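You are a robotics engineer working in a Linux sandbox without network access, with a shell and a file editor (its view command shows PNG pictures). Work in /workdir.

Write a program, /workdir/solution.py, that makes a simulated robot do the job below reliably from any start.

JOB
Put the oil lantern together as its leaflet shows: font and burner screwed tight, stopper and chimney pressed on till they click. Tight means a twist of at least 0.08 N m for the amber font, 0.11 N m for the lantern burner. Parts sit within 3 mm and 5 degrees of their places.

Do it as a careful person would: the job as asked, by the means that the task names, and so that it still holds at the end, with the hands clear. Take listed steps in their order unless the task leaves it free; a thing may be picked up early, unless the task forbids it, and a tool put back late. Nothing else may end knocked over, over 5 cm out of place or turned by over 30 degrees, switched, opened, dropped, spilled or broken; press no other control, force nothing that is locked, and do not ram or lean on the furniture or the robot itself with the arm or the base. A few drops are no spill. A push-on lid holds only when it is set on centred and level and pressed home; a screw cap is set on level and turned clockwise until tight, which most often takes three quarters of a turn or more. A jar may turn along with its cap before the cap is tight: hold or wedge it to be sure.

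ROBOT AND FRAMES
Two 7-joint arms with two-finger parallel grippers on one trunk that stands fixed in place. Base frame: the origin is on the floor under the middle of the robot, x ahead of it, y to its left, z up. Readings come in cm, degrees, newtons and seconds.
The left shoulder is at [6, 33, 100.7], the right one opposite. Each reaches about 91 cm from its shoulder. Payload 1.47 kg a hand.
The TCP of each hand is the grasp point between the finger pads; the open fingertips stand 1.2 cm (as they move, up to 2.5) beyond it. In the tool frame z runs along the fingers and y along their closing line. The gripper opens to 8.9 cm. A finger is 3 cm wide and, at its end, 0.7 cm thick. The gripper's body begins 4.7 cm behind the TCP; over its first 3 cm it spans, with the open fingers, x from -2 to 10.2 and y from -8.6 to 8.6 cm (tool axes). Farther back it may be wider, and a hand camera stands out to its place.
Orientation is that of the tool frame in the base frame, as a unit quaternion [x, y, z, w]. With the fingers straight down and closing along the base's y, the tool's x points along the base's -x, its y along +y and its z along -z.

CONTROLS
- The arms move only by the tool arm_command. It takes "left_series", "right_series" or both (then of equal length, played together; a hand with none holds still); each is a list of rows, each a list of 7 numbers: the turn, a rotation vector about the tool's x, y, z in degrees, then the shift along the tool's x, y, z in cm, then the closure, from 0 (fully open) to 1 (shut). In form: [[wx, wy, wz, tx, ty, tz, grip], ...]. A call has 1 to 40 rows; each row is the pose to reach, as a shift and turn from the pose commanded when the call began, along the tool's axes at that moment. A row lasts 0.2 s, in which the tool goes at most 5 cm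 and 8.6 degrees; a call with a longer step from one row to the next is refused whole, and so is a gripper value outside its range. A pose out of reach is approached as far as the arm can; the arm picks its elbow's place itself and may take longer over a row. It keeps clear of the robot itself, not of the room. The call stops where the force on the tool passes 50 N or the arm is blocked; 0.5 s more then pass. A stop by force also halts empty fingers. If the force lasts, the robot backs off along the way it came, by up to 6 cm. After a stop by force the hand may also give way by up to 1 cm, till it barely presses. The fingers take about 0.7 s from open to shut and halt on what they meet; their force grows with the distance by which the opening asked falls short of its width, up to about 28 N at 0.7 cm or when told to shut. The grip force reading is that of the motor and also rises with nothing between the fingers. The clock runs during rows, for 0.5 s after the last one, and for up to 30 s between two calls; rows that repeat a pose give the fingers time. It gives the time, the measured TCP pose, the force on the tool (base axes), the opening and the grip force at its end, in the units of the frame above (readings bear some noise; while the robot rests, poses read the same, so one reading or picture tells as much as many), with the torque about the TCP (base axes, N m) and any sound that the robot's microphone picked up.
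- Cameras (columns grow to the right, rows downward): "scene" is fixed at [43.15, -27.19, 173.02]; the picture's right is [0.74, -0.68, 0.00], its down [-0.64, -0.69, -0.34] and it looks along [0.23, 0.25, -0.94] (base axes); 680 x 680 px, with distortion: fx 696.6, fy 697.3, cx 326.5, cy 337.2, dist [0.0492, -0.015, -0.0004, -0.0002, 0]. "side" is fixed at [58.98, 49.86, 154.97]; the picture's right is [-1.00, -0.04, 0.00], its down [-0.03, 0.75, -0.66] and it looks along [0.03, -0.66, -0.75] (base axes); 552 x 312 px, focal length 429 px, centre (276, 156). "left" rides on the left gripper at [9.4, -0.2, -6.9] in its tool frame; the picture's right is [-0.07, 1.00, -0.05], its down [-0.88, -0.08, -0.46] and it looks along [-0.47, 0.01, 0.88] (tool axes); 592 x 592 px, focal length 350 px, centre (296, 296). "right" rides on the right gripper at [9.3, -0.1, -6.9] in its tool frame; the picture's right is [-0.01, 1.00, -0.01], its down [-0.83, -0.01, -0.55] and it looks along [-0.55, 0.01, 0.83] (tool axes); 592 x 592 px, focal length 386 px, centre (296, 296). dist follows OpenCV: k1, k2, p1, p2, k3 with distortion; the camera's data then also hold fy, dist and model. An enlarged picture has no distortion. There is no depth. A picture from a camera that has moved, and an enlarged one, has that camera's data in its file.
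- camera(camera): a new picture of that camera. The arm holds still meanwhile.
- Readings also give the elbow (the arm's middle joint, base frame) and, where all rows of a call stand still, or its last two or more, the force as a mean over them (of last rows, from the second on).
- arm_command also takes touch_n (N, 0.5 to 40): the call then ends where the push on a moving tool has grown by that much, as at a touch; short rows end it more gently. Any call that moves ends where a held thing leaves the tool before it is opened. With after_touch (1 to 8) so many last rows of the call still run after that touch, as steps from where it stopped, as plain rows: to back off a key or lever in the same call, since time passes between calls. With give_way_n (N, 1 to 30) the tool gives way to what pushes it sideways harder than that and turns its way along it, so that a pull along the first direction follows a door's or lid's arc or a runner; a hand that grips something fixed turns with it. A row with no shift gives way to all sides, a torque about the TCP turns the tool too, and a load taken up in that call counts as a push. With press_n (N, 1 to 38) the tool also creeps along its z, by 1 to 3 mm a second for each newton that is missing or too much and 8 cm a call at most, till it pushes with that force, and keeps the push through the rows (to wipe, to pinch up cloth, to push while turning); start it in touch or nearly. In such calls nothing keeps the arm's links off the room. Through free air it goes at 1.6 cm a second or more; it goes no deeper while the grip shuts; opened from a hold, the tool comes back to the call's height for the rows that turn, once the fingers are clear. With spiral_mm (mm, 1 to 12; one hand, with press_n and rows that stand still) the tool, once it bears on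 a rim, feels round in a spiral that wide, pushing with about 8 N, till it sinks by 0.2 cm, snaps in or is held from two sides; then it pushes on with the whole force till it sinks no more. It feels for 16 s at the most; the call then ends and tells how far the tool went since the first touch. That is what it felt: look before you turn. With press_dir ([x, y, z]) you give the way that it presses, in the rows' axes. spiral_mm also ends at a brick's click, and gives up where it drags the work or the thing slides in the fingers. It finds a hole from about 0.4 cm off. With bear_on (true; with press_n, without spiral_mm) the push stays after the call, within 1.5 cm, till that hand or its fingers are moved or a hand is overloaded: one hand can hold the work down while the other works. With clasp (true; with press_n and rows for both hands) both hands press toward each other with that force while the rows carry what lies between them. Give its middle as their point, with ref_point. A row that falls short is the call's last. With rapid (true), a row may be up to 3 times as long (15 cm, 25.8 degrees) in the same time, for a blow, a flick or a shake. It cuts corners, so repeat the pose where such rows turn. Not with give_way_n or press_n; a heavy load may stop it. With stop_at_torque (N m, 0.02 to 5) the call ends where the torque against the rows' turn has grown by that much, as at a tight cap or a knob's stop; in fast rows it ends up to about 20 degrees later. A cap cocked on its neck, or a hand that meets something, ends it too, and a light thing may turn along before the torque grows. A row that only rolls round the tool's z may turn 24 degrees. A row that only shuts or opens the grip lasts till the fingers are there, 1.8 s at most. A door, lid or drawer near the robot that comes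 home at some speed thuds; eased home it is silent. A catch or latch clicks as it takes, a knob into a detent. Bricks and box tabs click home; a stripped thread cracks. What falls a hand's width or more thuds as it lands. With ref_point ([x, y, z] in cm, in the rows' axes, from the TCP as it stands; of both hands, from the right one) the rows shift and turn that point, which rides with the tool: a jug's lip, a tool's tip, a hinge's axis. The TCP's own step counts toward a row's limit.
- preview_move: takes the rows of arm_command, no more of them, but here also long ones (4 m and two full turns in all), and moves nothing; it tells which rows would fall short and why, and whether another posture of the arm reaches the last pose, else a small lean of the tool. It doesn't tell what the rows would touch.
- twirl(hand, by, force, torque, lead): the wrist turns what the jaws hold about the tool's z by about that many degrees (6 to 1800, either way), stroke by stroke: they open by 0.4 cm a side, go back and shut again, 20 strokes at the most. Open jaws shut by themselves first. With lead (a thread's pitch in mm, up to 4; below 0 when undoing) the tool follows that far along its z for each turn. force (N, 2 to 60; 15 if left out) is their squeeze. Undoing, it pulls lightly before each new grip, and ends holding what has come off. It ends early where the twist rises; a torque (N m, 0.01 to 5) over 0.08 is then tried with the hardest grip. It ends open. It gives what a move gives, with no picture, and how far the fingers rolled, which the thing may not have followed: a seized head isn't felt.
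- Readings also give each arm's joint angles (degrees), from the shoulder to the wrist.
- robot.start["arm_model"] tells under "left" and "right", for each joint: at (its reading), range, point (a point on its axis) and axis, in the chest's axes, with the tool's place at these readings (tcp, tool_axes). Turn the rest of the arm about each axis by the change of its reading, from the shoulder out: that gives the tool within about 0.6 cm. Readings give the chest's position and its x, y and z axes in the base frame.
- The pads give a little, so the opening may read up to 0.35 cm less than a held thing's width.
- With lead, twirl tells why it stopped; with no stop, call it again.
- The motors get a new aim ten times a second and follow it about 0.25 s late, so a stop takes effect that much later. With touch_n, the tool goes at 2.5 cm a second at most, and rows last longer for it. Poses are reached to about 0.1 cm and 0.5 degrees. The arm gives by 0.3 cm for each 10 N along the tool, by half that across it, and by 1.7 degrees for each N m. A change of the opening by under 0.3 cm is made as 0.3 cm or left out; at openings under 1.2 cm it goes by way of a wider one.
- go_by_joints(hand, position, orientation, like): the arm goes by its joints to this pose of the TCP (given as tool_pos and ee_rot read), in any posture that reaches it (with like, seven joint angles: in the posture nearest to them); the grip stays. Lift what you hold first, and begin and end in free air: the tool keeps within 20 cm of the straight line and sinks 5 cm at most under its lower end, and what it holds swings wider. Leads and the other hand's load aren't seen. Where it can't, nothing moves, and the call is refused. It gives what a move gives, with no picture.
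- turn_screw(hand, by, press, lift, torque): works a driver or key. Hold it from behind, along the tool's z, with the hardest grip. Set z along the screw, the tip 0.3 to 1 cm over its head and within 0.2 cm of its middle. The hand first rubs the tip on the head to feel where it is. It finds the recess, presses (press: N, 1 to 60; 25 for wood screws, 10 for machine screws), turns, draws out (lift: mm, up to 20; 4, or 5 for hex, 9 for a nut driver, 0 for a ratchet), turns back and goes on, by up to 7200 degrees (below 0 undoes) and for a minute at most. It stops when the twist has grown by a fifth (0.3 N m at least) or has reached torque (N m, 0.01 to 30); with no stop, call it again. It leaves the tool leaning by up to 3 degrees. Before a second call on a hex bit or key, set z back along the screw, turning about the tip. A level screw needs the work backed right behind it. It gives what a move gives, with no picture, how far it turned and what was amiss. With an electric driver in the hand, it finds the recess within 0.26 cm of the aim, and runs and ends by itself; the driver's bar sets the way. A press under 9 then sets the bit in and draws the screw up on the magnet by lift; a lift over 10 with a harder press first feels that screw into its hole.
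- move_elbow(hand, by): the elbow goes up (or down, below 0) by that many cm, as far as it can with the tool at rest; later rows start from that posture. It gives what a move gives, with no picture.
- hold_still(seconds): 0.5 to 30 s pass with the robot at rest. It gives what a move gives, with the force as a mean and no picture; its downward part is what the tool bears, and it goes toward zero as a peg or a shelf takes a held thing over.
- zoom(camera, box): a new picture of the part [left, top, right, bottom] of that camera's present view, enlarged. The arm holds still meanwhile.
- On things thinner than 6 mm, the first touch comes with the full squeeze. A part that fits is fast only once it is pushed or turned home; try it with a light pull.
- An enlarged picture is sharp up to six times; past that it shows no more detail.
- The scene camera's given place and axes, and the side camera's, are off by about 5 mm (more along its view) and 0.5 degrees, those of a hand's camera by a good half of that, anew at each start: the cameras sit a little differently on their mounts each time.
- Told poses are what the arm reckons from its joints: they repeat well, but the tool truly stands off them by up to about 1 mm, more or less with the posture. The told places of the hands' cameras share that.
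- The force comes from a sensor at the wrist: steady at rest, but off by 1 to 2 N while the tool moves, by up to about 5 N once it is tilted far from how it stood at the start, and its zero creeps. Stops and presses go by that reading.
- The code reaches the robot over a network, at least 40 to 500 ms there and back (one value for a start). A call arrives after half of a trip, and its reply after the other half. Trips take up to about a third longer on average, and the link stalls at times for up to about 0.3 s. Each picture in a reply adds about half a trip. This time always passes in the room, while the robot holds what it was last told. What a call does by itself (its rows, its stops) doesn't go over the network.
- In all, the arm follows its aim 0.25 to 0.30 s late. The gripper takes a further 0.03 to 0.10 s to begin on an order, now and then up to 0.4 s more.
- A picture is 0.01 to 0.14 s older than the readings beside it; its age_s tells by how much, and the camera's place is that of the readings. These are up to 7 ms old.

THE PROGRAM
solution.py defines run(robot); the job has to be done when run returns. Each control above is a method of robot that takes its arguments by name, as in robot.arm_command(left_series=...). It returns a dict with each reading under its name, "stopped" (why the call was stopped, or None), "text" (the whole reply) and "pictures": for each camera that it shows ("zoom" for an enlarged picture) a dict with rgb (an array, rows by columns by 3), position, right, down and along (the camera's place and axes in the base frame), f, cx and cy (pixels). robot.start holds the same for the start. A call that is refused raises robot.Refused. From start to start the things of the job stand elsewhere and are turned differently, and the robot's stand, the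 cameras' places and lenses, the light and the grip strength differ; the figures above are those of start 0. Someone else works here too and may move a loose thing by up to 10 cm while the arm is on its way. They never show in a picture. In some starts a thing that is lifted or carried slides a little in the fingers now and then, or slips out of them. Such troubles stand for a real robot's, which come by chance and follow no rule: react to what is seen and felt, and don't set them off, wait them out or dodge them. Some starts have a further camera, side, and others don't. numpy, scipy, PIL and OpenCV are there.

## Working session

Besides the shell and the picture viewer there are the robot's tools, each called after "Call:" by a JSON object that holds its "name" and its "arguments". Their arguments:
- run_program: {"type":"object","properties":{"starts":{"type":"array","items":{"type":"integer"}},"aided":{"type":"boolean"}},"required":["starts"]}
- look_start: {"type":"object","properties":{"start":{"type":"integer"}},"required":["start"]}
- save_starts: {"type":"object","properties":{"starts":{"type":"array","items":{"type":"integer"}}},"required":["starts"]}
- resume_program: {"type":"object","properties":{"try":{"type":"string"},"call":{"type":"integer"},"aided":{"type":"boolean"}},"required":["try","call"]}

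Start 0 reads:
t: 0.0
left_tool_pos: [45.27, 9.65, 105.12]
left_ee_rot: [0.0, 1.0, 0.0, 0.0]
left_ft_force: [0.0, 0.0, 0.0]
left_moment: [0.0, 0.0, 0.0]
left_gripper_width: 8.87
left_grasp_force: 0.0
left_joint angles: [30.6, -4.4, 0.2, 108.0, 0.0, 76.4, -149.3]
left_elbow: [8.62, 31.51, 130.32]
right_tool_pos: [40.2, -22.92, 106.92]
right_ee_rot: [-0.002, 1.0, 0.001, 0.002]
right_ft_force: [0.0, 0.0, 0.0]
right_moment: [0.0, 0.0, 0.0]
right_gripper_width: 8.87
right_grasp_force: 0.0
right_joint angles: [64.6, -31.7, -36.4, 122.8, -18.3, 83.7, -145.7]
right_elbow: [3.81, -45.0, 127.78]
chest position: [0.0, 0.01, 100.71]
chest axes: [[1.0, 0.0003, 0.0], [-0.0003, 1.0, 0.0], [0.0, 0.0, 1.0]]
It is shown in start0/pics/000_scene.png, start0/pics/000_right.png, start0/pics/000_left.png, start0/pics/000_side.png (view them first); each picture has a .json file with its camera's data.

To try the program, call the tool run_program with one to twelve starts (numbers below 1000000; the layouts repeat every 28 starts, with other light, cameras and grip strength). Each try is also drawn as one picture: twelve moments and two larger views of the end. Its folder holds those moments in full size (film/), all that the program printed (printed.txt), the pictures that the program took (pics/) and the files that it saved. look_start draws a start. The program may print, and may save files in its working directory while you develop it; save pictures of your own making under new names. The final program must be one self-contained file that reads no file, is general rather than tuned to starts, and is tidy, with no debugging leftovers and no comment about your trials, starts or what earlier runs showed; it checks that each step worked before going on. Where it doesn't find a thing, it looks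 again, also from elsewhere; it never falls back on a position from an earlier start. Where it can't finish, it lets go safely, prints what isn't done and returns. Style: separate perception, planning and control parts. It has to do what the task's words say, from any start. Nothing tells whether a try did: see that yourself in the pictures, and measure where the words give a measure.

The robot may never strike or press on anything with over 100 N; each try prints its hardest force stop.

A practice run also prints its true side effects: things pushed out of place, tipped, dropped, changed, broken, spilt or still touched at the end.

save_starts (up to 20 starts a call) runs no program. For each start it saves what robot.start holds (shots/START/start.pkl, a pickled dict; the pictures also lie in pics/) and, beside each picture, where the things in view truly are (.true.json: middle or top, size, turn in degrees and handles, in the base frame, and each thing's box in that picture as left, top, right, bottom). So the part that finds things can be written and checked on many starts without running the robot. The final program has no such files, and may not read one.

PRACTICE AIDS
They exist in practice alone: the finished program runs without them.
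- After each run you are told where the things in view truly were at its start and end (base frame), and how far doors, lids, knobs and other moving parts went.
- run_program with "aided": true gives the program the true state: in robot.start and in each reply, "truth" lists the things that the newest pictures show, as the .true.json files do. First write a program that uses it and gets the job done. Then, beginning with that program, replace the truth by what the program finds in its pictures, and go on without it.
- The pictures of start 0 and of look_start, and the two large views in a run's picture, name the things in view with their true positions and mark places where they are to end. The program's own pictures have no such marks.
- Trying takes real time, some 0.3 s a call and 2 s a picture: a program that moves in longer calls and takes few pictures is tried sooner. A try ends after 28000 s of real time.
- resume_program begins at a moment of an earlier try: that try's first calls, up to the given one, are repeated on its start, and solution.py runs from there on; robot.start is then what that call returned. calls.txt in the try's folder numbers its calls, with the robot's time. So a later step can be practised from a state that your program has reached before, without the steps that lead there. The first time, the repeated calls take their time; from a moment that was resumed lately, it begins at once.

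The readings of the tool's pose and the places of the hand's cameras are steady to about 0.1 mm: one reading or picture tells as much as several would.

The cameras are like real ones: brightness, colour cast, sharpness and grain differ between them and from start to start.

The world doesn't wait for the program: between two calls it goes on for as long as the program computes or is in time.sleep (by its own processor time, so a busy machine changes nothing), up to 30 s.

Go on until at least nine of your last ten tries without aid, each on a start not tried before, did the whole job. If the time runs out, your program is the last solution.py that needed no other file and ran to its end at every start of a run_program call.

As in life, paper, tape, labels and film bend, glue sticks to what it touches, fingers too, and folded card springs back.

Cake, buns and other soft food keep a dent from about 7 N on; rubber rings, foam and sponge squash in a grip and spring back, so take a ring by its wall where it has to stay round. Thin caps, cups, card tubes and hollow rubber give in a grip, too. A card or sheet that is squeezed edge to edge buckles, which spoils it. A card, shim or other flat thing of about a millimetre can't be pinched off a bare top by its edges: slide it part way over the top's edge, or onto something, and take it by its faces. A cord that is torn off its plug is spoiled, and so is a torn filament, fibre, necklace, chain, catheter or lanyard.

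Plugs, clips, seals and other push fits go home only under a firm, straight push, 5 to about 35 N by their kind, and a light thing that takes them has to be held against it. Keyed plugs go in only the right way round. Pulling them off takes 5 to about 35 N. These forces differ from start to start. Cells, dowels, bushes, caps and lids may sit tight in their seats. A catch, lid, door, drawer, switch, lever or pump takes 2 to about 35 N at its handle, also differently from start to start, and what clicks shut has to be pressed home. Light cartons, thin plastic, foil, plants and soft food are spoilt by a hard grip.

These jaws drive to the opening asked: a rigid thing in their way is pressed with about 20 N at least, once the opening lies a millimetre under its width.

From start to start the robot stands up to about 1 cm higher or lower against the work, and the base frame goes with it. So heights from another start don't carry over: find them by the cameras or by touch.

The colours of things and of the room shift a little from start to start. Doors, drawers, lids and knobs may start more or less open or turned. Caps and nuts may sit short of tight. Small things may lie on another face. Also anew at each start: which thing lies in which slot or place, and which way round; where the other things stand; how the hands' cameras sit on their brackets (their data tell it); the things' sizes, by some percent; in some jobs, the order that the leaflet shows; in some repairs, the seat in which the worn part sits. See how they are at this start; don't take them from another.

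```bash
cd /workdir && ls -laR . | head -60 && cat start0/pics/*.json; nproc; free -g; python3 --version
```

```text
.:
total 16
drwxr-xr-x  4 agent agent 4096 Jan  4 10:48 .
drwxr-xr-x 22 root  root  4096 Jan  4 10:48 ..
drwxr-xr-x  2 agent agent 4096 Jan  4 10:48 pics
drwxr-xr-x  3 agent agent 4096 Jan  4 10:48 start0

./pics:
total 8
drwxr-xr-x 2 agent agent 4096 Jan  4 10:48 .
drwxr-xr-x 4 agent agent 4096 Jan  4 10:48 ..

./start0:
total 12
drwxr-xr-x 3 agent agent 4096 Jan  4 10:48 .
drwxr-xr-x 4 agent agent 4096 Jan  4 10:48 ..
drwxr-xr-x 2 agent agent 4096 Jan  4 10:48 pics

./start0/pics:
total 1860
drwxr-xr-x 2 agent agent   4096 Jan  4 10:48 .
drwxr-xr-x 3 agent agent   4096 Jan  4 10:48 ..
-rw-r--r-- 1 agent agent    194 Jan  1  1970 000_left.json
-rw-r--r-- 1 agent agent 436708 Jan  1  1970 000_left.png
-rw-r--r-- 1 agent agent    196 Jan  1  1970 000_right.json
-rw-r--r-- 1 agent agent 459473 Jan  1  1970 000_right.png
-rw-r--r-- 1 agent agent    276 Jan  1  1970 000_scene.json
-rw-r--r-- 1 agent agent 698532 Jan  1  1970 000_scene.png
-rw-r--r-- 1 agent agent    197 Jan  1  1970 000_side.json
-rw-r--r-- 1 agent agent 278003 Jan  1  1970 000_side.png
{"position": [35.87, 9.49, 111.97], "right": [0.0654, 0.9965, 0.0511], "down": [0.8816, -0.0816, 0.465], "along": [0.4676, 0.0147, -0.8838], "f": 350.4, "cx": 296.0, "cy": 296.0, "age_s": 0.041}{"position": [30.83, -23.08, 113.83], "right": [0.0023, 0.9999, 0.0154], "down": [0.8305, -0.0105, 0.5569], "along": [0.557, 0.0116, -0.8305], "f": 386.3, "cx": 296.0, "cy": 296.0, "age_s": 0.041}{"position": [43.15, -27.19, 173.02], "right": [0.7359, -0.6771, 0.0], "down": [-0.6368, -0.6921, -0.3398], "along": [0.2301, 0.2501, -0.9405], "f": 696.6, "cx": 326.5, "cy": 337.2, "fy": 697.3, "dist": [0.0492, -0.015, -0.0004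, -0.0002, 0], "model": "radial", "age_s": 0.034}{"position": [58.98, 49.86, 154.97], "right": [-0.9992, -0.0408, 0.0], "down": [-0.0308, 0.7543, -0.6558], "along": [0.0267, -0.6553, -0.7549], "f": 428.6, "cx": 276.0, "cy": 156.0, "age_s": 0.031}2
               total        used        free      shared  buff/cache   available
Mem:               3           0           3           0           0           3
Swap:              0           0           0
Python 3.13.15
```

View /workdir/start0/pics/000_scene.png

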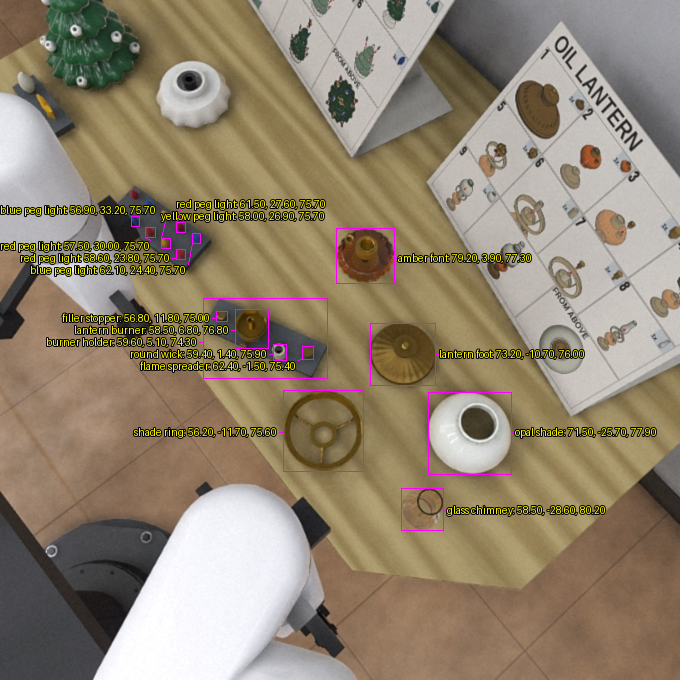

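View /workdir/start0/pics/000_right.png

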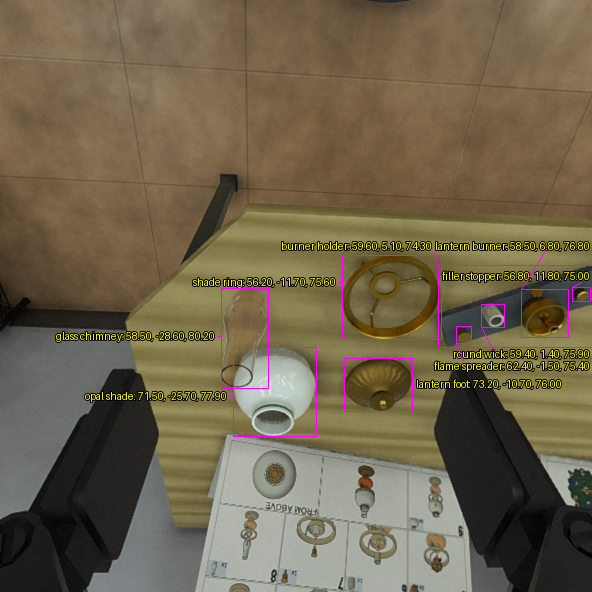

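View /workdir/start0/pics/000_left.png

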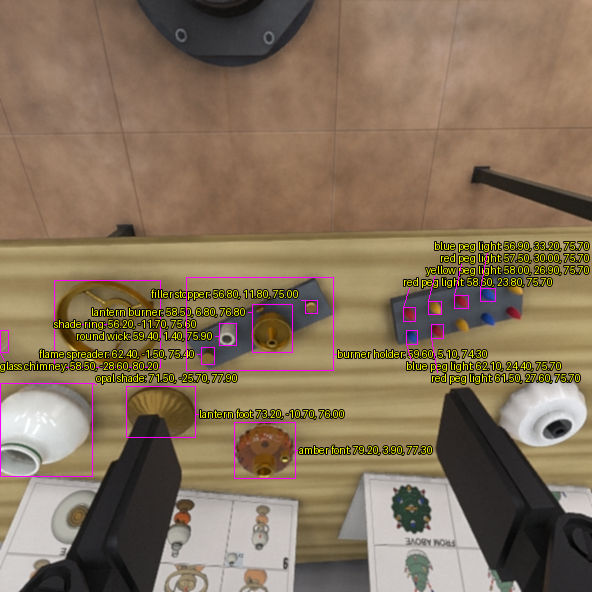

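View /workdir/start0/pics/000_side.png

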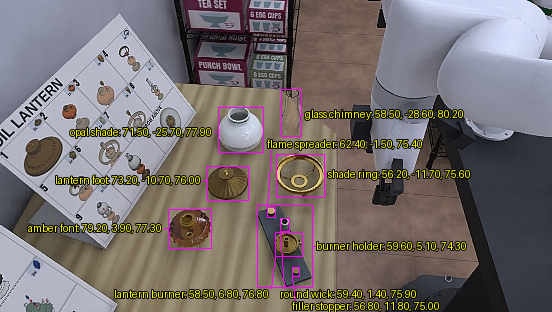

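Call:
{"name": "save_starts", "arguments": {"starts": [0,1,2,3,4,5,6,7,8,9,10,11,12,13]}}

```text
shots/0: start.pkl, pics/000_scene.true.json, pics/000_right.true.json, pics/000_left.true.json, pics/000_side.true.json
shots/1: start.pkl, pics/000_scene.true.json, pics/000_right.true.json, pics/000_left.true.json, pics/000_side.true.json
shots/2: start.pkl, pics/000_scene.true.json, pics/000_right.true.json, pics/000_left.true.json, pics/000_side.true.json
shots/3: start.pkl, pics/000_scene.true.json, pics/000_right.true.json, pics/000_left.true.json, pics/000_side.true.json
shots/4: start.pkl, pics/000_scene.true.json, pics/000_right.true.json, pics/000_left.true.json, pics/000_side.true.json
shots/5: start.pkl, pics/000_scene.true.json, pics/000_right.true.json, pics/000_left.true.json, pics/000_side.true.json
shots/6: start.pkl, pics/000_scene.true.json, pics/000_right.true.json, pics/000_left.true.json, pics/000_side.true.json
shots/7: start.pkl, pics/000_scene.true.json, pics/000_right.true.json, pics/000_left.true.json, pics/000_side.true.json
shots/8: start.pkl, pics/000_scene.true.json, pics/000_right.true.json, pics/000_left.true.json, pics/000_side.true.json
shots/9: start.pkl, pics/000_scene.true.json, pics/000_right.true.json, pics/000_left.true.json, pics/000_side.true.json
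shots/10: start.pkl, pics/000_scene.true.json, pics/000_right.true.json, pics/000_left.true.json, pics/000_side.true.json
shots/11: start.pkl, pics/000_scene.true.json, pics/000_right.true.json, pics/000_left.true.json, pics/000_side.true.json
shots/12: start.pkl, pics/000_scene.true.json, pics/000_right.true.json, pics/000_left.true.json, pics/000_side.true.json
shots/13: start.pkl, pics/000_scene.true.json, pics/000_right.true.json, pics/000_left.true.json, pics/000_side.true.json
```

Call:
{"name": "save_starts", "arguments": {"starts": [14,15,16,17,18,19,20,21,22,23,24,25,26,27]}}

```text
shots/14: start.pkl, pics/000_scene.true.json, pics/000_right.true.json, pics/000_left.true.json, pics/000_side.true.json
shots/15: start.pkl, pics/000_scene.true.json, pics/000_right.true.json, pics/000_left.true.json, pics/000_side.true.json
shots/16: start.pkl, pics/000_scene.true.json, pics/000_right.true.json, pics/000_left.true.json, pics/000_side.true.json
shots/17: start.pkl, pics/000_scene.true.json, pics/000_right.true.json, pics/000_left.true.json, pics/000_side.true.json
shots/18: start.pkl, pics/000_scene.true.json, pics/000_right.true.json, pics/000_left.true.json, pics/000_side.true.json
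shots/19: start.pkl, pics/000_scene.true.json, pics/000_right.true.json, pics/000_left.true.json, pics/000_side.true.json
shots/20: start.pkl, pics/000_scene.true.json, pics/000_right.true.json, pics/000_left.true.json, pics/000_side.true.json
shots/21: start.pkl, pics/000_scene.true.json, pics/000_right.true.json, pics/000_left.true.json, pics/000_side.true.json
shots/22: start.pkl, pics/000_scene.true.json, pics/000_right.true.json, pics/000_left.true.json, pics/000_side.true.json
shots/23: start.pkl, pics/000_scene.true.json, pics/000_right.true.json, pics/000_left.true.json, pics/000_side.true.json
shots/24: start.pkl, pics/000_scene.true.json, pics/000_right.true.json, pics/000_left.true.json, pics/000_side.true.json
shots/25: start.pkl, pics/000_scene.true.json, pics/000_right.true.json, pics/000_left.true.json, pics/000_side.true.json
shots/26: start.pkl, pics/000_scene.true.json, pics/000_right.true.json, pics/000_left.true.json, pics/000_side.true.json
shots/27: start.pkl, pics/000_scene.true.json, pics/000_right.true.json, pics/000_left.true.json, pics/000_side.true.json
```

```bash
cd /workdir && ls shots/0 shots/0/pics && cat shots/0/pics/000_scene.true.json && python3 -c "
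import pickle
s=pickle.load(open('shots/0/start.pkl','rb'))
for k,v in s.items():
    if k=='pictures':
        for c,p in v.items(): print(c,{a:(b.shape if hasattr(b,'shape') and a=='rgb' else b) for a,b in p.items()})
    else: print(k,v)
"; pip list 2>/dev/null
```

```text
shots/0:
pics
start.pkl

shots/0/pics:
000_left.json
000_left.png
000_left.true.json
000_right.json
000_right.png
000_right.true.json
000_scene.json
000_scene.png
000_scene.true.json
000_side.json
000_side.png
000_side.true.json
{"time_s": 0.0, "things": [{"name": "lantern foot", "centre": [73.2, -10.7, 76.0], "size": [9.8, 9.8, 4.6], "yaw": -137.0, "tilt": 0, "foot_top_z": [73.7, 78.3], "box": [370, 323, 435, 385]}, {"name": "shade ring", "centre": [56.2, -11.7, 75.6], "size": [11.2, 11.2, 3.8], "yaw": -106.0, "tilt": 0, "foot_top_z": [73.7, 77.5], "box": [283, 390, 363, 471]}, {"name": "round wick", "centre": [59.4, 1.4, 75.9], "size": [1.9, 1.9, 2.3], "yaw": -154.0, "tilt": 0, "foot_top_z": [74.8, 77.1], "box": [273, 344, 286, 360]}, {"name": "flame spreader", "centre": [62.4, -1.5, 75.4], "size": [1.6, 1.6, 2.5], "yaw": 145.0, "tilt": 0, "foot_top_z": [74.1, 76.6], "box": [302, 346, 313, 359]}, {"name": "opal shade", "centre": [71.5, -25.7, 77.9], "size": [11.8, 11.5, 8.4], "yaw": -116.0, "tilt": 0, "foot_top_z": [73.7, 82.1], "box": [428, 392, 511, 474]}, {"name": "amber font", "centre": [79.2, 3.9, 77.3], "size": [8.6, 8.6, 7.1], "yaw": 104.0, "tilt": 0, "foot_top_z": [73.7, 80.8], "box": [336, 228, 394, 283]}, {"name": "filler stopper", "centre": [56.8, 11.8, 75.0], "size": [1.4, 1.4, 1.6], "yaw": -60.0, "tilt": 0, "foot_top_z": [74.2, 75.8], "box": [216, 311, 227, 321]}, {"name": "lantern burner", "centre": [58.5, 6.8, 76.8], "size": [4.8, 5.6, 5.3], "yaw": -67.0, "tilt": 0, "foot_top_z": [74.1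, 79.4], "box": [235, 309, 268, 348]}, {"name": "glass chimney", "centre": [58.5, -28.6, 80.2], "size": [5.4, 5.4, 13.0], "yaw": -174.0, "tilt": 0, "foot_top_z": [73.7, 86.7], "box": [401, 488, 443, 530]}, {"name": "burner holder", "centre": [59.6, 5.1, 74.3], "size": [18.2, 5.4, 1.1], "yaw": -67.0, "tilt": 0, "foot_top_z": [73.7, 74.8], "box": [203, 298, 327, 378]}, {"name": "red peg light", "centre": [58.6, 23.8, 75.7], "size": [1.1, 1.1, 3.3], "yaw": -169.0, "tilt": 0, "foot_top_z": [74.1, 77.4], "box": [176, 249, 185, 259]}, {"name": "yellow peg light", "centre": [58.0, 26.9, 75.7], "size": [1.1, 1.1, 3.3], "yaw": -169.0, "tilt": 0, "foot_top_z": [74.1, 77.4], "box": [161, 238, 170, 248]}, {"name": "blue peg light", "centre": [62.1, 24.4, 75.7], "size": [1.1, 1.1, 3.3], "yaw": -169.0, "tilt": 0, "foot_top_z": [74.1, 77.4], "box": [192, 233, 200, 243]}, {"name": "red peg light", "centre": [57.5, 30.0, 75.7], "size": [1.1, 1.1, 3.3], "yaw": -169.0, "tilt": 0, "foot_top_z": [74.1, 77.4], "box": [145, 227, 155, 237]}, {"name": "red peg light", "centre": [61.5, 27.6, 75.7], "size": [1.1, 1.1, 3.3], "yaw": -169.0, "tilt": 0, "foot_top_z": [74.1, 77.4], "box": [176, 222, 185, 232]}, {"name": "blue peg light", "centre": [56.9, 33.2, 75.7], "size": [1.1, 1.1, 3.3], "yaw": -169.0, "tilt": 0, "foot_top_z": [74.1, 77.4], "box": [131, 216, 139, 226]}]}stopped None
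text t: 0.0
left_tool_pos: [45.27, 9.65, 105.12]
left_ee_rot: [0.0, 1.0, 0.0, 0.0]
left_ft_force: [0.0, 0.0, 0.0]
left_moment: [0.0, 0.0, 0.0]
left_gripper_width: 8.87
left_grasp_force: 0.0
left_joint angles: [30.6, -4.4, 0.2, 108.0, 0.0, 76.4, -149.3]
left_elbow: [8.62, 31.51, 130.32]
right_tool_pos: [40.2, -22.92, 106.92]
right_ee_rot: [-0.002, 1.0, 0.001, 0.002]
right_ft_force: [0.0, 0.0, 0.0]
right_moment: [0.0, 0.0, 0.0]
right_gripper_width: 8.87
right_grasp_force: 0.0
right_joint angles: [64.6, -31.7, -36.4, 122.8, -18.3, 83.7, -145.7]
right_elbow: [3.81, -45.0, 127.78]
chest position: [0.0, 0.01, 100.71]
chest axes: [[1.0, 0.0003, 0.0], [-0.0003, 1.0, 0.0], [0.0, 0.0, 1.0]]
t 0.0
left_tool_pos [45.27, 9.65, 105.12]
left_ee_rot [0.0, 1.0, 0.0, 0.0]
left_ft_force [0.0, 0.0, 0.0]
left_moment [0.0, 0.0, 0.0]
left_gripper_width 8.87
left_grasp_force 0.0
left_joint angles [30.6, -4.4, 0.2, 108.0, 0.0, 76.4, -149.3]
left_elbow [8.62, 31.51, 130.32]
right_tool_pos [40.2, -22.92, 106.92]
right_ee_rot [-0.002, 1.0, 0.001, 0.002]
right_ft_force [0.0, 0.0, 0.0]
right_moment [0.0, 0.0, 0.0]
right_gripper_width 8.87
right_grasp_force 0.0
right_joint angles [64.6, -31.7, -36.4, 122.8, -18.3, 83.7, -145.7]
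right_elbow [3.81, -45.0, 127.78]
chest position [0.0, 0.01, 100.71]
chest axes [[1.0, 0.0003, 0.0], [-0.0003, 1.0, 0.0], [0.0, 0.0, 1.0]]
scene {'position': array([ 43.15, -27.19, 173.02]), 'right': array([ 0.7359, -0.6771,  0.    ]), 'down': array([-0.6368, -0.6921, -0.3398]), 'along': array([ 0.2301,  0.2501, -0.9405]), 'f': 696.6, 'cx': 326.5, 'cy': 337.2, 'fy': 697.3, 'dist': array([ 0.0492, -0.015 , -0.0004, -0.0002,  0.    ]), 'model': 'radial', 'age_s': 0.034, 'rgb': (680, 680, 3)}
right {'position': array([ 30.83, -23.08, 113.83]), 'right': array([0.0023, 0.9999, 0.0154]), 'down': array([ 0.8305, -0.0105,  0.5569]), 'along': array([ 0.557 ,  0.0116, -0.8305]), 'f': 386.3, 'cx': 296.0, 'cy': 296.0, 'age_s': 0.041, 'rgb': (592, 592, 3)}
left {'position': array([ 35.87,   9.49, 111.97]), 'right': array([0.0654, 0.9965, 0.0511]), 'down': array([ 0.8816, -0.0816,  0.465 ]), 'along': array([ 0.4676,  0.0147, -0.8838]), 'f': 350.4, 'cx': 296.0, 'cy': 296.0, 'age_s': 0.041, 'rgb': (592, 592, 3)}
side {'position': array([ 58.98,  49.86, 154.97]), 'right': array([-0.9992, -0.0408,  0.    ]), 'down': array([-0.0308,  0.7543, -0.6558]), 'along': array([ 0.0267, -0.6553, -0.7549]), 'f': 428.6, 'cx': 276.0, 'cy': 156.0, 'age_s': 0.031, 'rgb': (312, 552, 3)}
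arm_model {'left': {'at': [30.57, -4.41, 0.16, 107.99, 0.02, 76.42, -149.25], 'range': [[-175.0, 175.0], [-116.0, 118.0], [-175.0, 175.0], [-3.0, 181.0], [-175.0, 175.0], [-95.0, 178.0], [-175.0, 175.0]], 'point': [[6.0, 33.0, 0.0], [6.0, 33.0, 0.0], [4.06, 34.15, 29.21], [8.56, 31.47, 29.62], [38.74, 13.53, 29.11], [38.74, 13.53, 29.11], [45.27, 9.64, 19.41]], 'axis': [[0.0, 0.0, -1.0], [0.5086, 0.861, 0.0], [0.0661, -0.0391, -0.997], [0.5111, 0.8595, 0.0002], [-0.8355, 0.4967, 0.2348], [0.511, 0.8596, -0.0001], [0.0001, 0.0001, 1.0]], 'slides': [False, False, False, False, False, False, False], 'tcp': [45.27, 9.64, 4.43], 'tool_axes': [[-1.0, -0.0003, 0.0001], [-0.0003, 1.0, -0.0001], [-0.0001, -0.0001, -1.0]]}, 'right': {'at': [64.59, -31.7, -36.38, 122.81, -18.33, 83.73, -145.67], 'range': [[-175.0, 175.0], [-116.0, 118.0], [-175.0, 175.0], [-3.0, 181.0], [-175.0, 175.0], [-95.0, 178.0], [-175.0, 175.0]], 'point': [[6.0, -33.0, 0.0], [6.0, -33.0, 0.0], [-0.61, -46.91, 24.93], [3.75, -45.0, 27.15], [33.83, -27.27, 30.86], [33.83, -27.27, 30.86], [40.13, -22.95, 21.19]], 'axis': [[0.0, 0.0, 1.0], [-0.9032, 0.4292, 0.0], [-0.2255, -0.4747, 0.8508], [-0.5107, 0.8013, 0.3117], [0.8195, 0.5633, -0.1053], [-0.5665, 0.8241, -0.0012], [0.0039, 0.0012, -1.0]], 'slides': [False, False, False, False, False, False, False], 'tcp': [40.19, -22.93, 6.21], 'tool_axes': [[-1.0, -0.0031, -0.0039], [-0.0031, 1.0, 0.0012], [0.0039, 0.0012, -1.0]]}}
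```

View /workdir/v/g0.png

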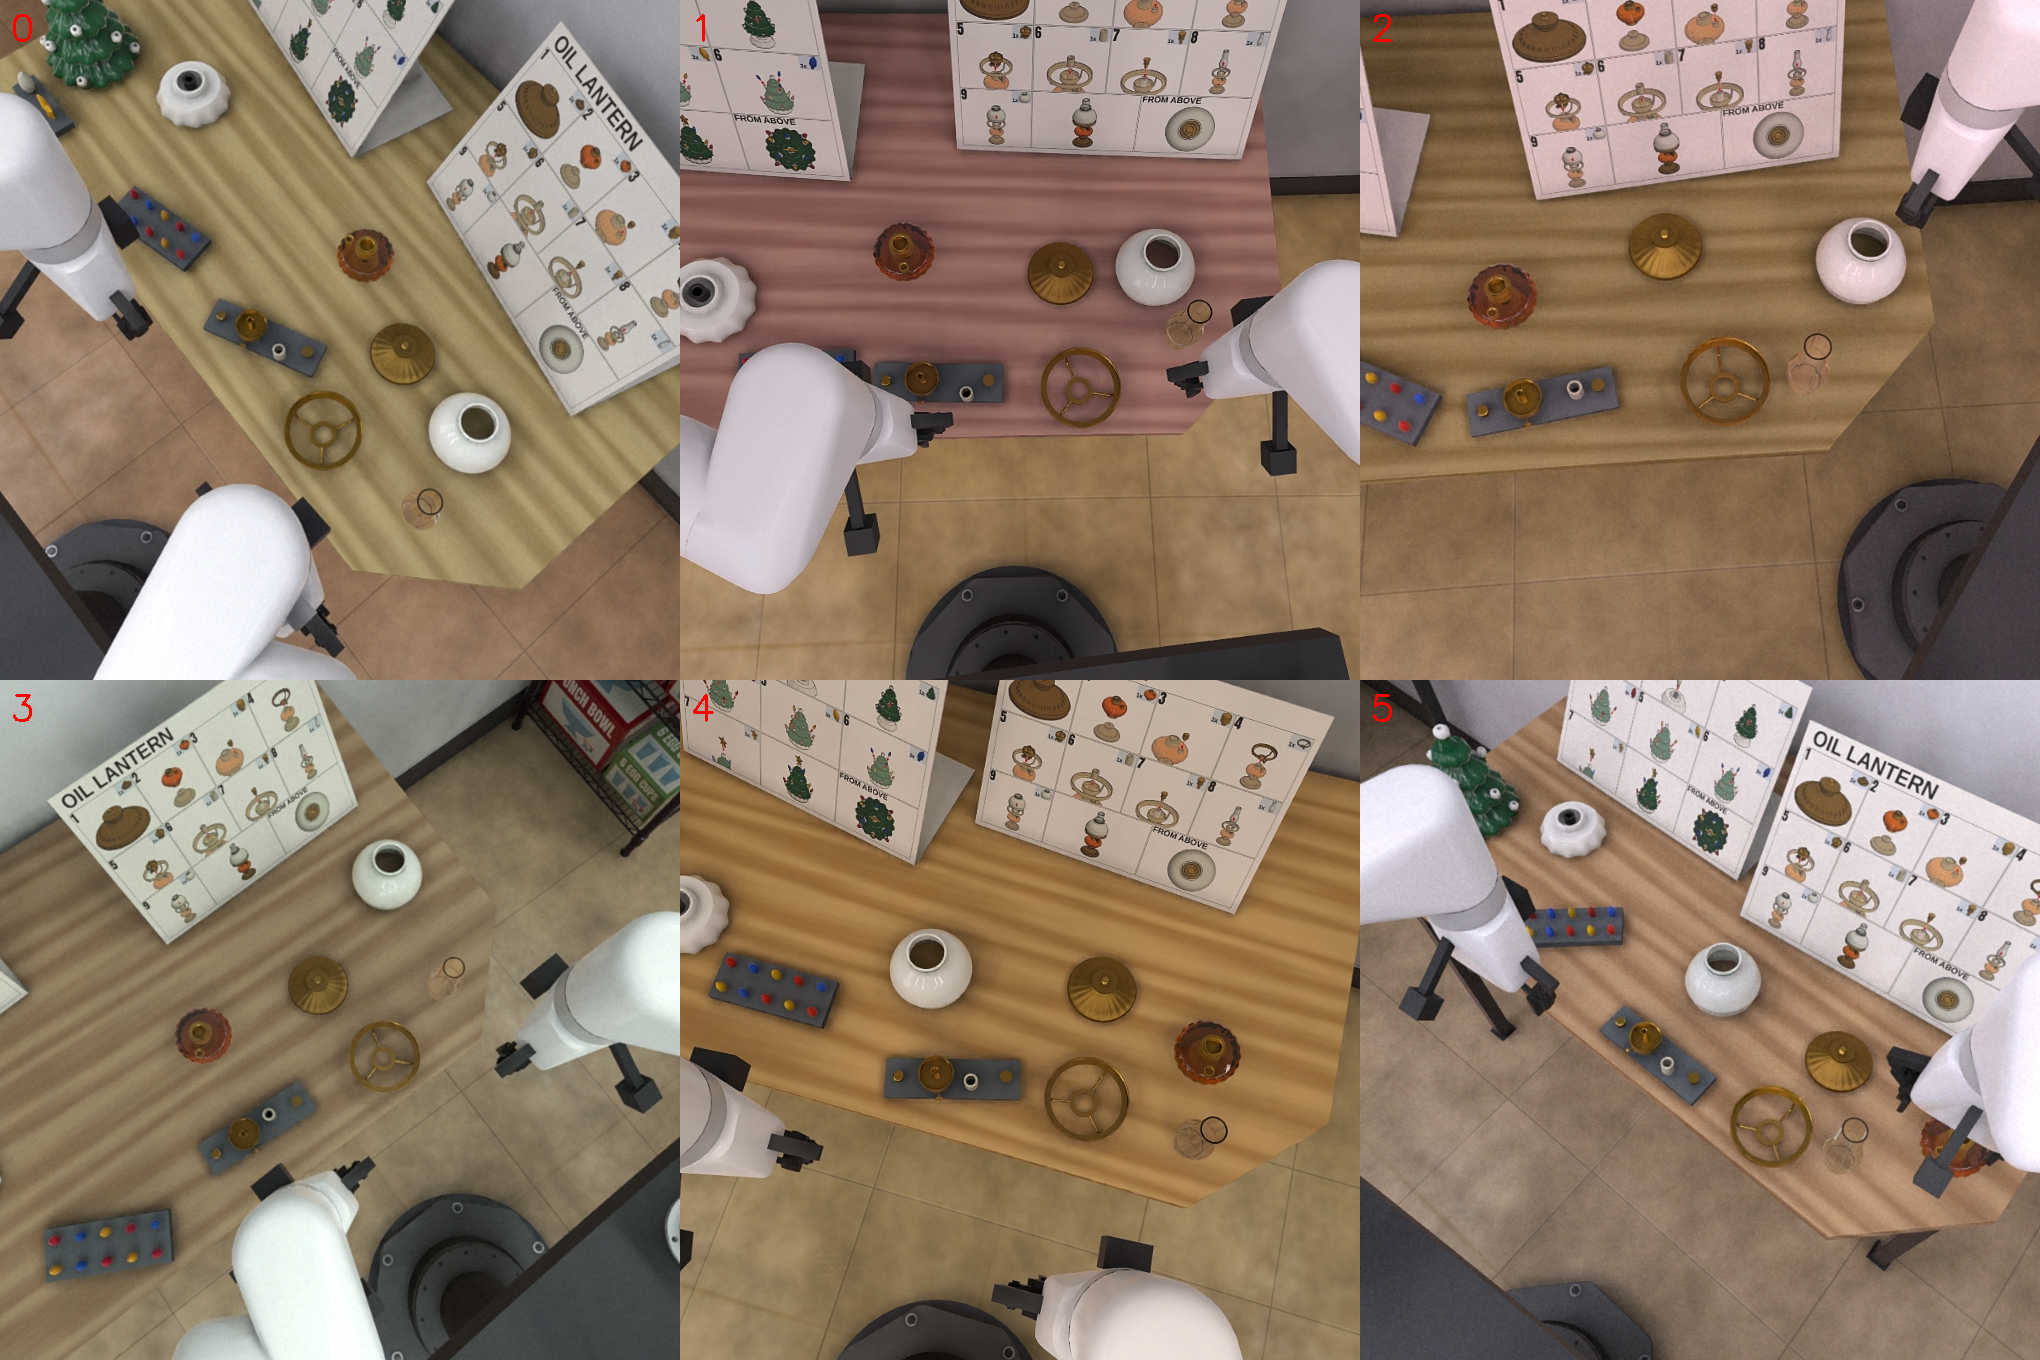

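```bash
cd /workdir && cat > tr.py <<'E'
import json,glob,pickle
def truth(s):
    d={}
    for f in glob.glob(f'shots/{s}/pics/*.true.json'):
        for t in json.load(open(f))['things']:
            d[t['name']]=t
    return d
E
python3 -c "
from tr import *
N=['lantern foot','amber font','shade ring','opal shade','glass chimney','burner holder','filler stopper','lantern burner','round wick','flame spreader']
al=set()
for s in range(28):
    d=truth(s); al|=set(d)
    st=pickle.load(open(f'shots/{s}/start.pkl','rb'))
    print(s,' '.join('%s(%.0f,%.0f)'%(n.split()[1][:4],*d[n]['centre'][:2]) for n in N[:6]), 'hy',d['burner holder']['yaw'],'z',d['lantern foot']['foot_top_z'][0], st['left_tool_pos'],st['right_tool_pos'])
print(al)
import numpy as np
for n in N:
    a=np.array([truth(s)[n]['size']+[truth(s)[n]['foot_top_z'][0]-truth(s)['lantern foot']['foot_top_z'][0],truth(s)[n]['tilt']] for s in range(28)])
    print(n,a.min(0),a.max(0))
"; python3 -c "
import cv2,numpy as np
ims=[cv2.resize(cv2.imread(f'shots/{s}/pics/000_scene.png'),(340,340),interpolation=cv2.INTER_AREA) for s in range(4,28)]
cv2.imwrite('v/all.png',np.vstack([np.hstack(ims[i:i+6]) for i in range(0,24,6)]))"
```

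```text
0 foot(73,-11) font(79,4) ring(56,-12) shad(72,-26) chim(58,-29) hold(60,5) hy -67.0 z 73.7 [45.27, 9.65, 105.12] [40.2, -22.92, 106.92]
1 foot(70,-17) font(76,6) ring(52,-17) shad(69,-31) chim(59,-33) hold(56,3) hy -98.0 z 73.2 [45.74, 6.87, 102.1] [47.78, -31.82, 99.23]Traceback (most recent call last):
  File "<string>", line 8, in <module>
    print(s,' '.join('%s(%.0f,%.0f)'%(n.split()[1][:4],*d[n]['centre'][:2]) for n in N[:6]), 'hy',d['burner holder']['yaw'],'z',d['lantern foot']['foot_top_z'][0], st['left_tool_pos'],st['right_tool_pos'])
            ~~~~~~~~^^^^^^^^^^^^^^^^^^^^^^^^^^^^^^^^^^^^^^^^^^^^^^^^^^^^^^^^^^^^^^^^^^^^^^^
  File "<string>", line 8, in <genexpr>
    print(s,' '.join('%s(%.0f,%.0f)'%(n.split()[1][:4],*d[n]['centre'][:2]) for n in N[:6]), 'hy',d['burner holder']['yaw'],'z',d['lantern foot']['foot_top_z'][0], st['left_tool_pos'],st['right_tool_pos'])
                                                        ~^^^
KeyError: 'burner holder'
```

View /workdir/v/all.png

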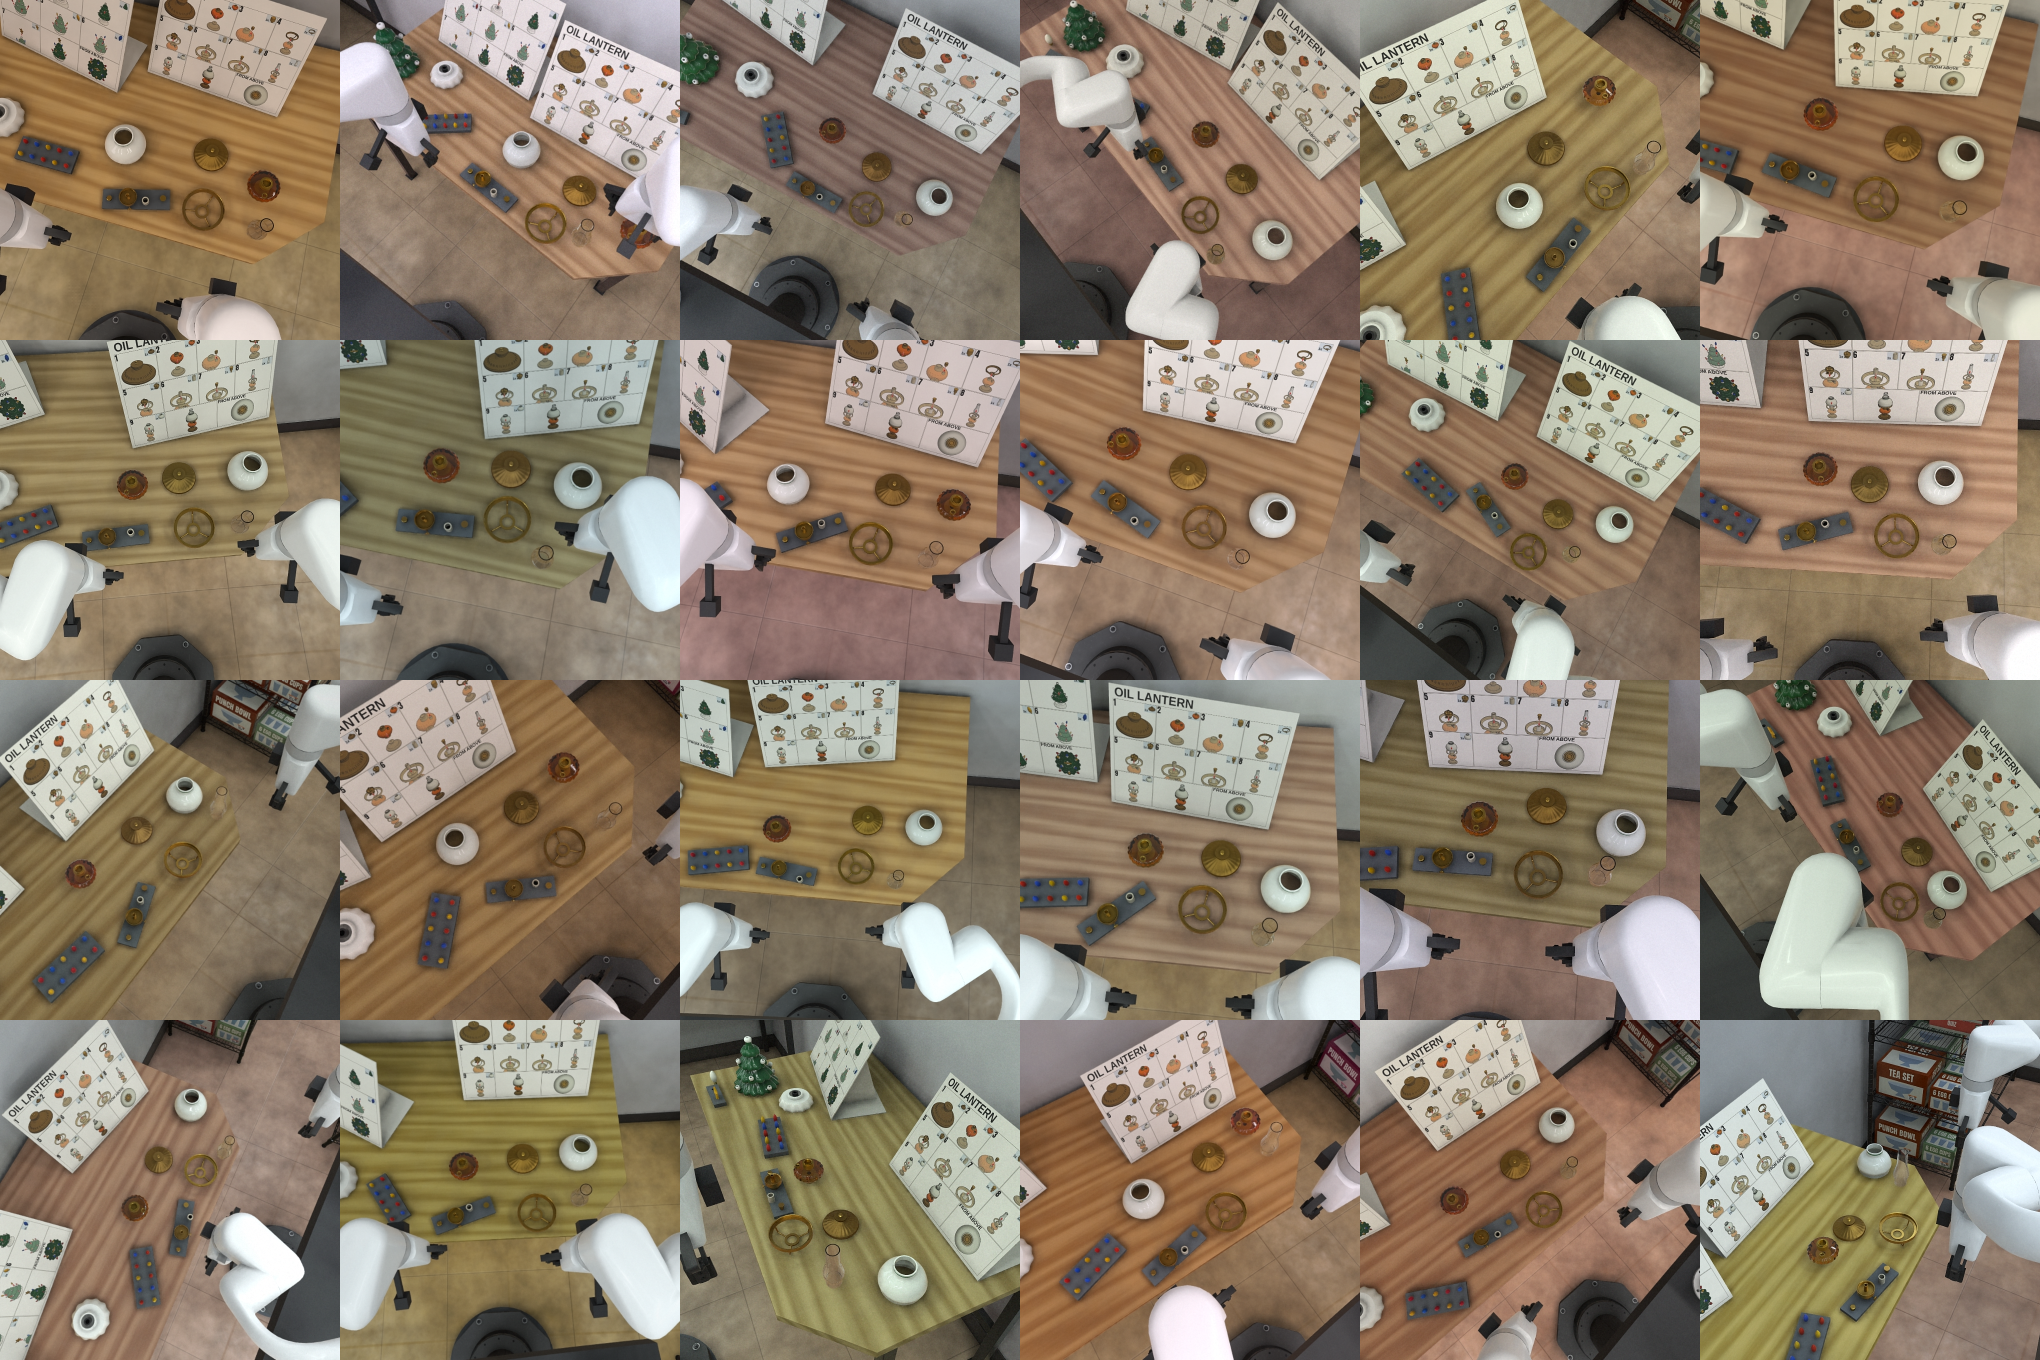

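```bash
cd /workdir && python3 -c "
from tr import *
N=['lantern foot','amber font','shade ring','opal shade','glass chimney','lantern burner','filler stopper','round wick','flame spreader']
al=set()
for s in range(28):
    d=truth(s); al|=set(d)
    st=pickle.load(open(f'shots/{s}/start.pkl','rb'))
    print(s,' '.join('%s(%.0f,%.0f)'%(n.split()[1][:4],*d[n]['centre'][:2]) for n in N[:6] if n in d), 'z',d['lantern foot']['foot_top_z'][0], [round(x) for x in st['left_tool_pos']+st['right_tool_pos']],[round(x,1) for x in st['right_ee_rot'][:2]],st['pictures']['right']['f'],st['pictures']['right']['rgb'].shape[0])
print(al)
import numpy as np
T=[truth(s) for s in range(28)]
for n in N:
    a=np.array([t[n]['size']+[t[n]['foot_top_z'][0]-t['lantern foot']['foot_top_z'][0],t[n]['tilt']] for t in T if n in t])
    print(n,a.min(0),a.max(0))
"
cat > solution.py <<'E'
import numpy as np
def run(robot):
    T={t['name']:t for t in robot.start['truth']} if isinstance(robot.start.get('truth'),list) else None
    print(robot.start.get('truth'))
    robot.zoom(camera='scene',box=[170,0,380,210])
    robot.zoom(camera='scene',box=[350,30,560,240])
    robot.zoom(camera='scene',box=[170,100,380,310])
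    robot.zoom(camera='scene',box=[330,100,540,310])
    robot.zoom(camera='scene',box=[195,285,305,395])
    robot.zoom(camera='scene',box=[345,300,455,410])
    robot.zoom(camera='scene',box=[110,385,280,555])
    r=robot.zoom(camera='scene',box=[305,400,425,520])
    print(r['text'], {k:v for k,v in r['pictures']['zoom'].items() if k!='rgb'})
E
```

```text
0 foot(73,-11) font(79,4) ring(56,-12) shad(72,-26) chim(58,-29) burn(58,7) z 73.7 [45, 10, 105, 40, -23, 107] [-0.0, 1.0] 386.3 592
1 foot(70,-17) font(76,6) ring(52,-17) shad(69,-31) chim(59,-33) burn(56,5) z 73.2 [46, 7, 102, 48, -32, 99] [-0.0, 1.0] 388.5 592
2 foot(71,-3) font(84,16) ring(53,9) shad(48,-16) chim(45,2) burn(73,25) z 73.4 [33, 62, 103, 44, -15, 102] [0.0, 1.0] 345.7 592
3 foot(70,-12) font(74,7) ring(55,-12) shad(77,-31) chim(58,-26) burn(58,11) z 73.7 [46, 8, 101, 45, -24, 104] [0.0, 1.0] 355.2 592
4 foot(75,-14) font(68,-29) ring(59,-14) shad(73,10) chim(56,-29) burn(58,6) z 74.0 [43, 17, 107, 36, -16, 109] [0.0, 1.0] 351.4 592
5 foot(69,-19) font(66,-38) ring(54,-16) shad(70,3) chim(56,-26) burn(54,7) z 74.8 [44, 14, 102, 57, -34, 102] [0.0, 1.0] 394.3 592
6 foot(73,-8) font(77,11) ring(59,-11) shad(72,-29) chim(61,-22) burn(56,9) z 73.7 [44, 14, 104, 40, -24, 108] [0.0, 1.0] 325.2 592
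7 foot(74,-12) font(74,5) ring(56,-13) shad(67,-32) chim(52,-25) burn(58,10) z 74.5 [51, 9, 101, 38, -26, 108] [0.0, 1.0] 348.3 592
8 foot(76,-12) font(74,-33) ring(57,-12) shad(71,4) chim(54,-23) burn(56,9) z 74.4 [43, 18, 105, 43, -17, 100] [0.0, 1.0] 394.2 592
9 foot(75,-15) font(76,8) ring(58,-12) shad(74,-30) chim(60,-30) burn(59,11) z 73.9 [45, 9, 103, 43, -32, 102] [0.0, 1.0] 386.5 592
10 foot(74,-4) font(71,9) ring(59,-9) shad(76,-25) chim(60,-22) burn(55,16) z 74.7 [44, 16, 100, 50, -24, 100] [0.0, 1.0] 368.3 592
11 foot(75,-6) font(71,10) ring(61,-8) shad(74,-23) chim(54,-18) burn(57,11) z 73.9 [38, 10, 107, 56, -26, 99] [0.0, 1.0] 387.5 592
12 foot(73,-24) font(68,-39) ring(57,-19) shad(72,4) chim(54,-33) burn(59,-2) z 74.2 [46, 7, 100, 42, -35, 104] [0.0, 1.0] 356.1 592
13 foot(72,-2) font(73,15) ring(60,-11) shad(68,-25) chim(55,-20) burn(58,11) z 75.0 [45, 12, 100, 39, -24, 109] [0.0, 1.0] 360.2 592
14 foot(70,-6) font(72,12) ring(55,-5) shad(77,-22) chim(62,-16) burn(59,15) z 74.8 [36, 15, 109, 43, -17, 103] [0.0, 1.0] 363.2 592
15 foot(71,-12) font(75,-0) ring(57,-18) shad(70,-30) chim(54,-29) burn(59,4) z 74.8 [37, 12, 108, 38, -26, 107] [0.0, 1.0] 372.9 592
16 foot(74,-18) font(79,3) ring(57,-16) shad(67,-35) chim(56,-36) burn(59,5) z 74.8 [41, 52, 108, 40, -33, 103] [0.0, 1.0] 334.9 592
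17 foot(74,-18) font(72,-33) ring(58,-17) shad(78,1) chim(55,-30) burn(59,-0) z 74.1 [38, 10, 109, 43, -26, 102] [0.0, 1.0] 367.6 592
18 foot(75,-17) font(70,10) ring(60,-14) shad(73,-34) chim(56,-25) burn(58,9) z 74.5 [37, 12, 109, 39, -25, 108] [-0.0, 1.0] 358.3 592
19 foot(76,-16) font(75,3) ring(62,-12) shad(69,-32) chim(57,-26) burn(58,10) z 73.2 [39, 5, 108, 40, -24, 106] [0.0, 1.0] 353.9 592
20 foot(76,-18) font(71,-2) ring(58,-16) shad(69,-36) chim(58,-30) burn(61,5) z 74.0 [39, 3, 109, 39, -25, 105] [0.0, 1.0] 321.0 592
21 foot(72,-16) font(75,1) ring(56,-24) shad(70,-30) chim(60,-34) burn(57,1) z 74.0 [45, 9, 103, 40, -24, 109] [0.0, 1.0] 362.6 592
22 foot(73,-8) font(72,12) ring(58,-10) shad(72,-31) chim(54,-20) burn(54,12) z 73.1 [45, 11, 98, 38, -26, 106] [-0.0, 1.0] 352.7 592
23 foot(74,-16) font(72,2) ring(55,-18) shad(73,-34) chim(58,-31) burn(56,6) z 73.5 [45, 12, 99, 40, -23, 106] [0.0, 1.0] 365.1 592
24 foot(70,-10) font(69,8) ring(57,-10) shad(75,-32) chim(62,-24) burn(58,9) z 73.9 [38, 8, 106, 40, -29, 109] [0.0, 1.0] 366.0 592
25 foot(73,-22) font(74,-37) ring(55,-14) shad(73,2) chim(63,-38) burn(54,6) z 74.3 [38, 11, 107, 40, -23, 108] [-0.0, 1.0] 383.7 592
26 foot(75,-19) font(80,3) ring(58,-14) shad(74,-37) chim(61,-28) burn(66,6) z 74.7 [45, 12, 104, 44, -25, 110] [0.0, 1.0] 357.7 592
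27 foot(72,-13) font(74,-1) ring(59,-16) shad(76,-40) chim(65,-37) burn(58,6) z 73.2 [38, 9, 106, 48, -36, 99] [0.0, 1.0] 320.6 592
{'filler stopper', 'lantern burner', 'blue peg light', 'lantern foot', 'bulb holder', 'glass chimney', 'shade ring', 'amber font', 'peg holder', 'yellow peg light', 'top star', 'flame spreader', 'red peg light', 'burner holder', 'lantern leaflet', 'opal shade', 'round wick'}
lantern foot [9.4 9.4 4.4 0.  0. ] [10.2 10.2  4.8  0.   0. ]
amber font [8.3 8.3 6.8 0.  0. ] [9.  9.  7.3 0.  0. ]
shade ring [10.8 10.8  3.6  0.   0. ] [11.7 11.7  3.9  0.   0. ]
opal shade [11.4 11.1  8.1  0.   0. ] [12.3 12.   8.7  0.   0. ]
glass chimney [ 5.2  5.2 12.5  0.   0. ] [ 5.6  5.6 13.5  0.   0. ]
lantern burner [4.6 5.4 5.1 0.3 0. ] [5.  5.8 5.5 0.4 0. ]
filler stopper [1.3 1.3 1.5 0.4 0. ] [1.4 1.4 1.6 0.5 0. ]
round wick [1.8 1.8 2.2 1.  0. ] [2.  2.  2.4 1.1 0. ]
flame spreader [1.6 1.6 2.4 0.3 0. ] [1.7 1.7 2.6 0.4 0. ]
```

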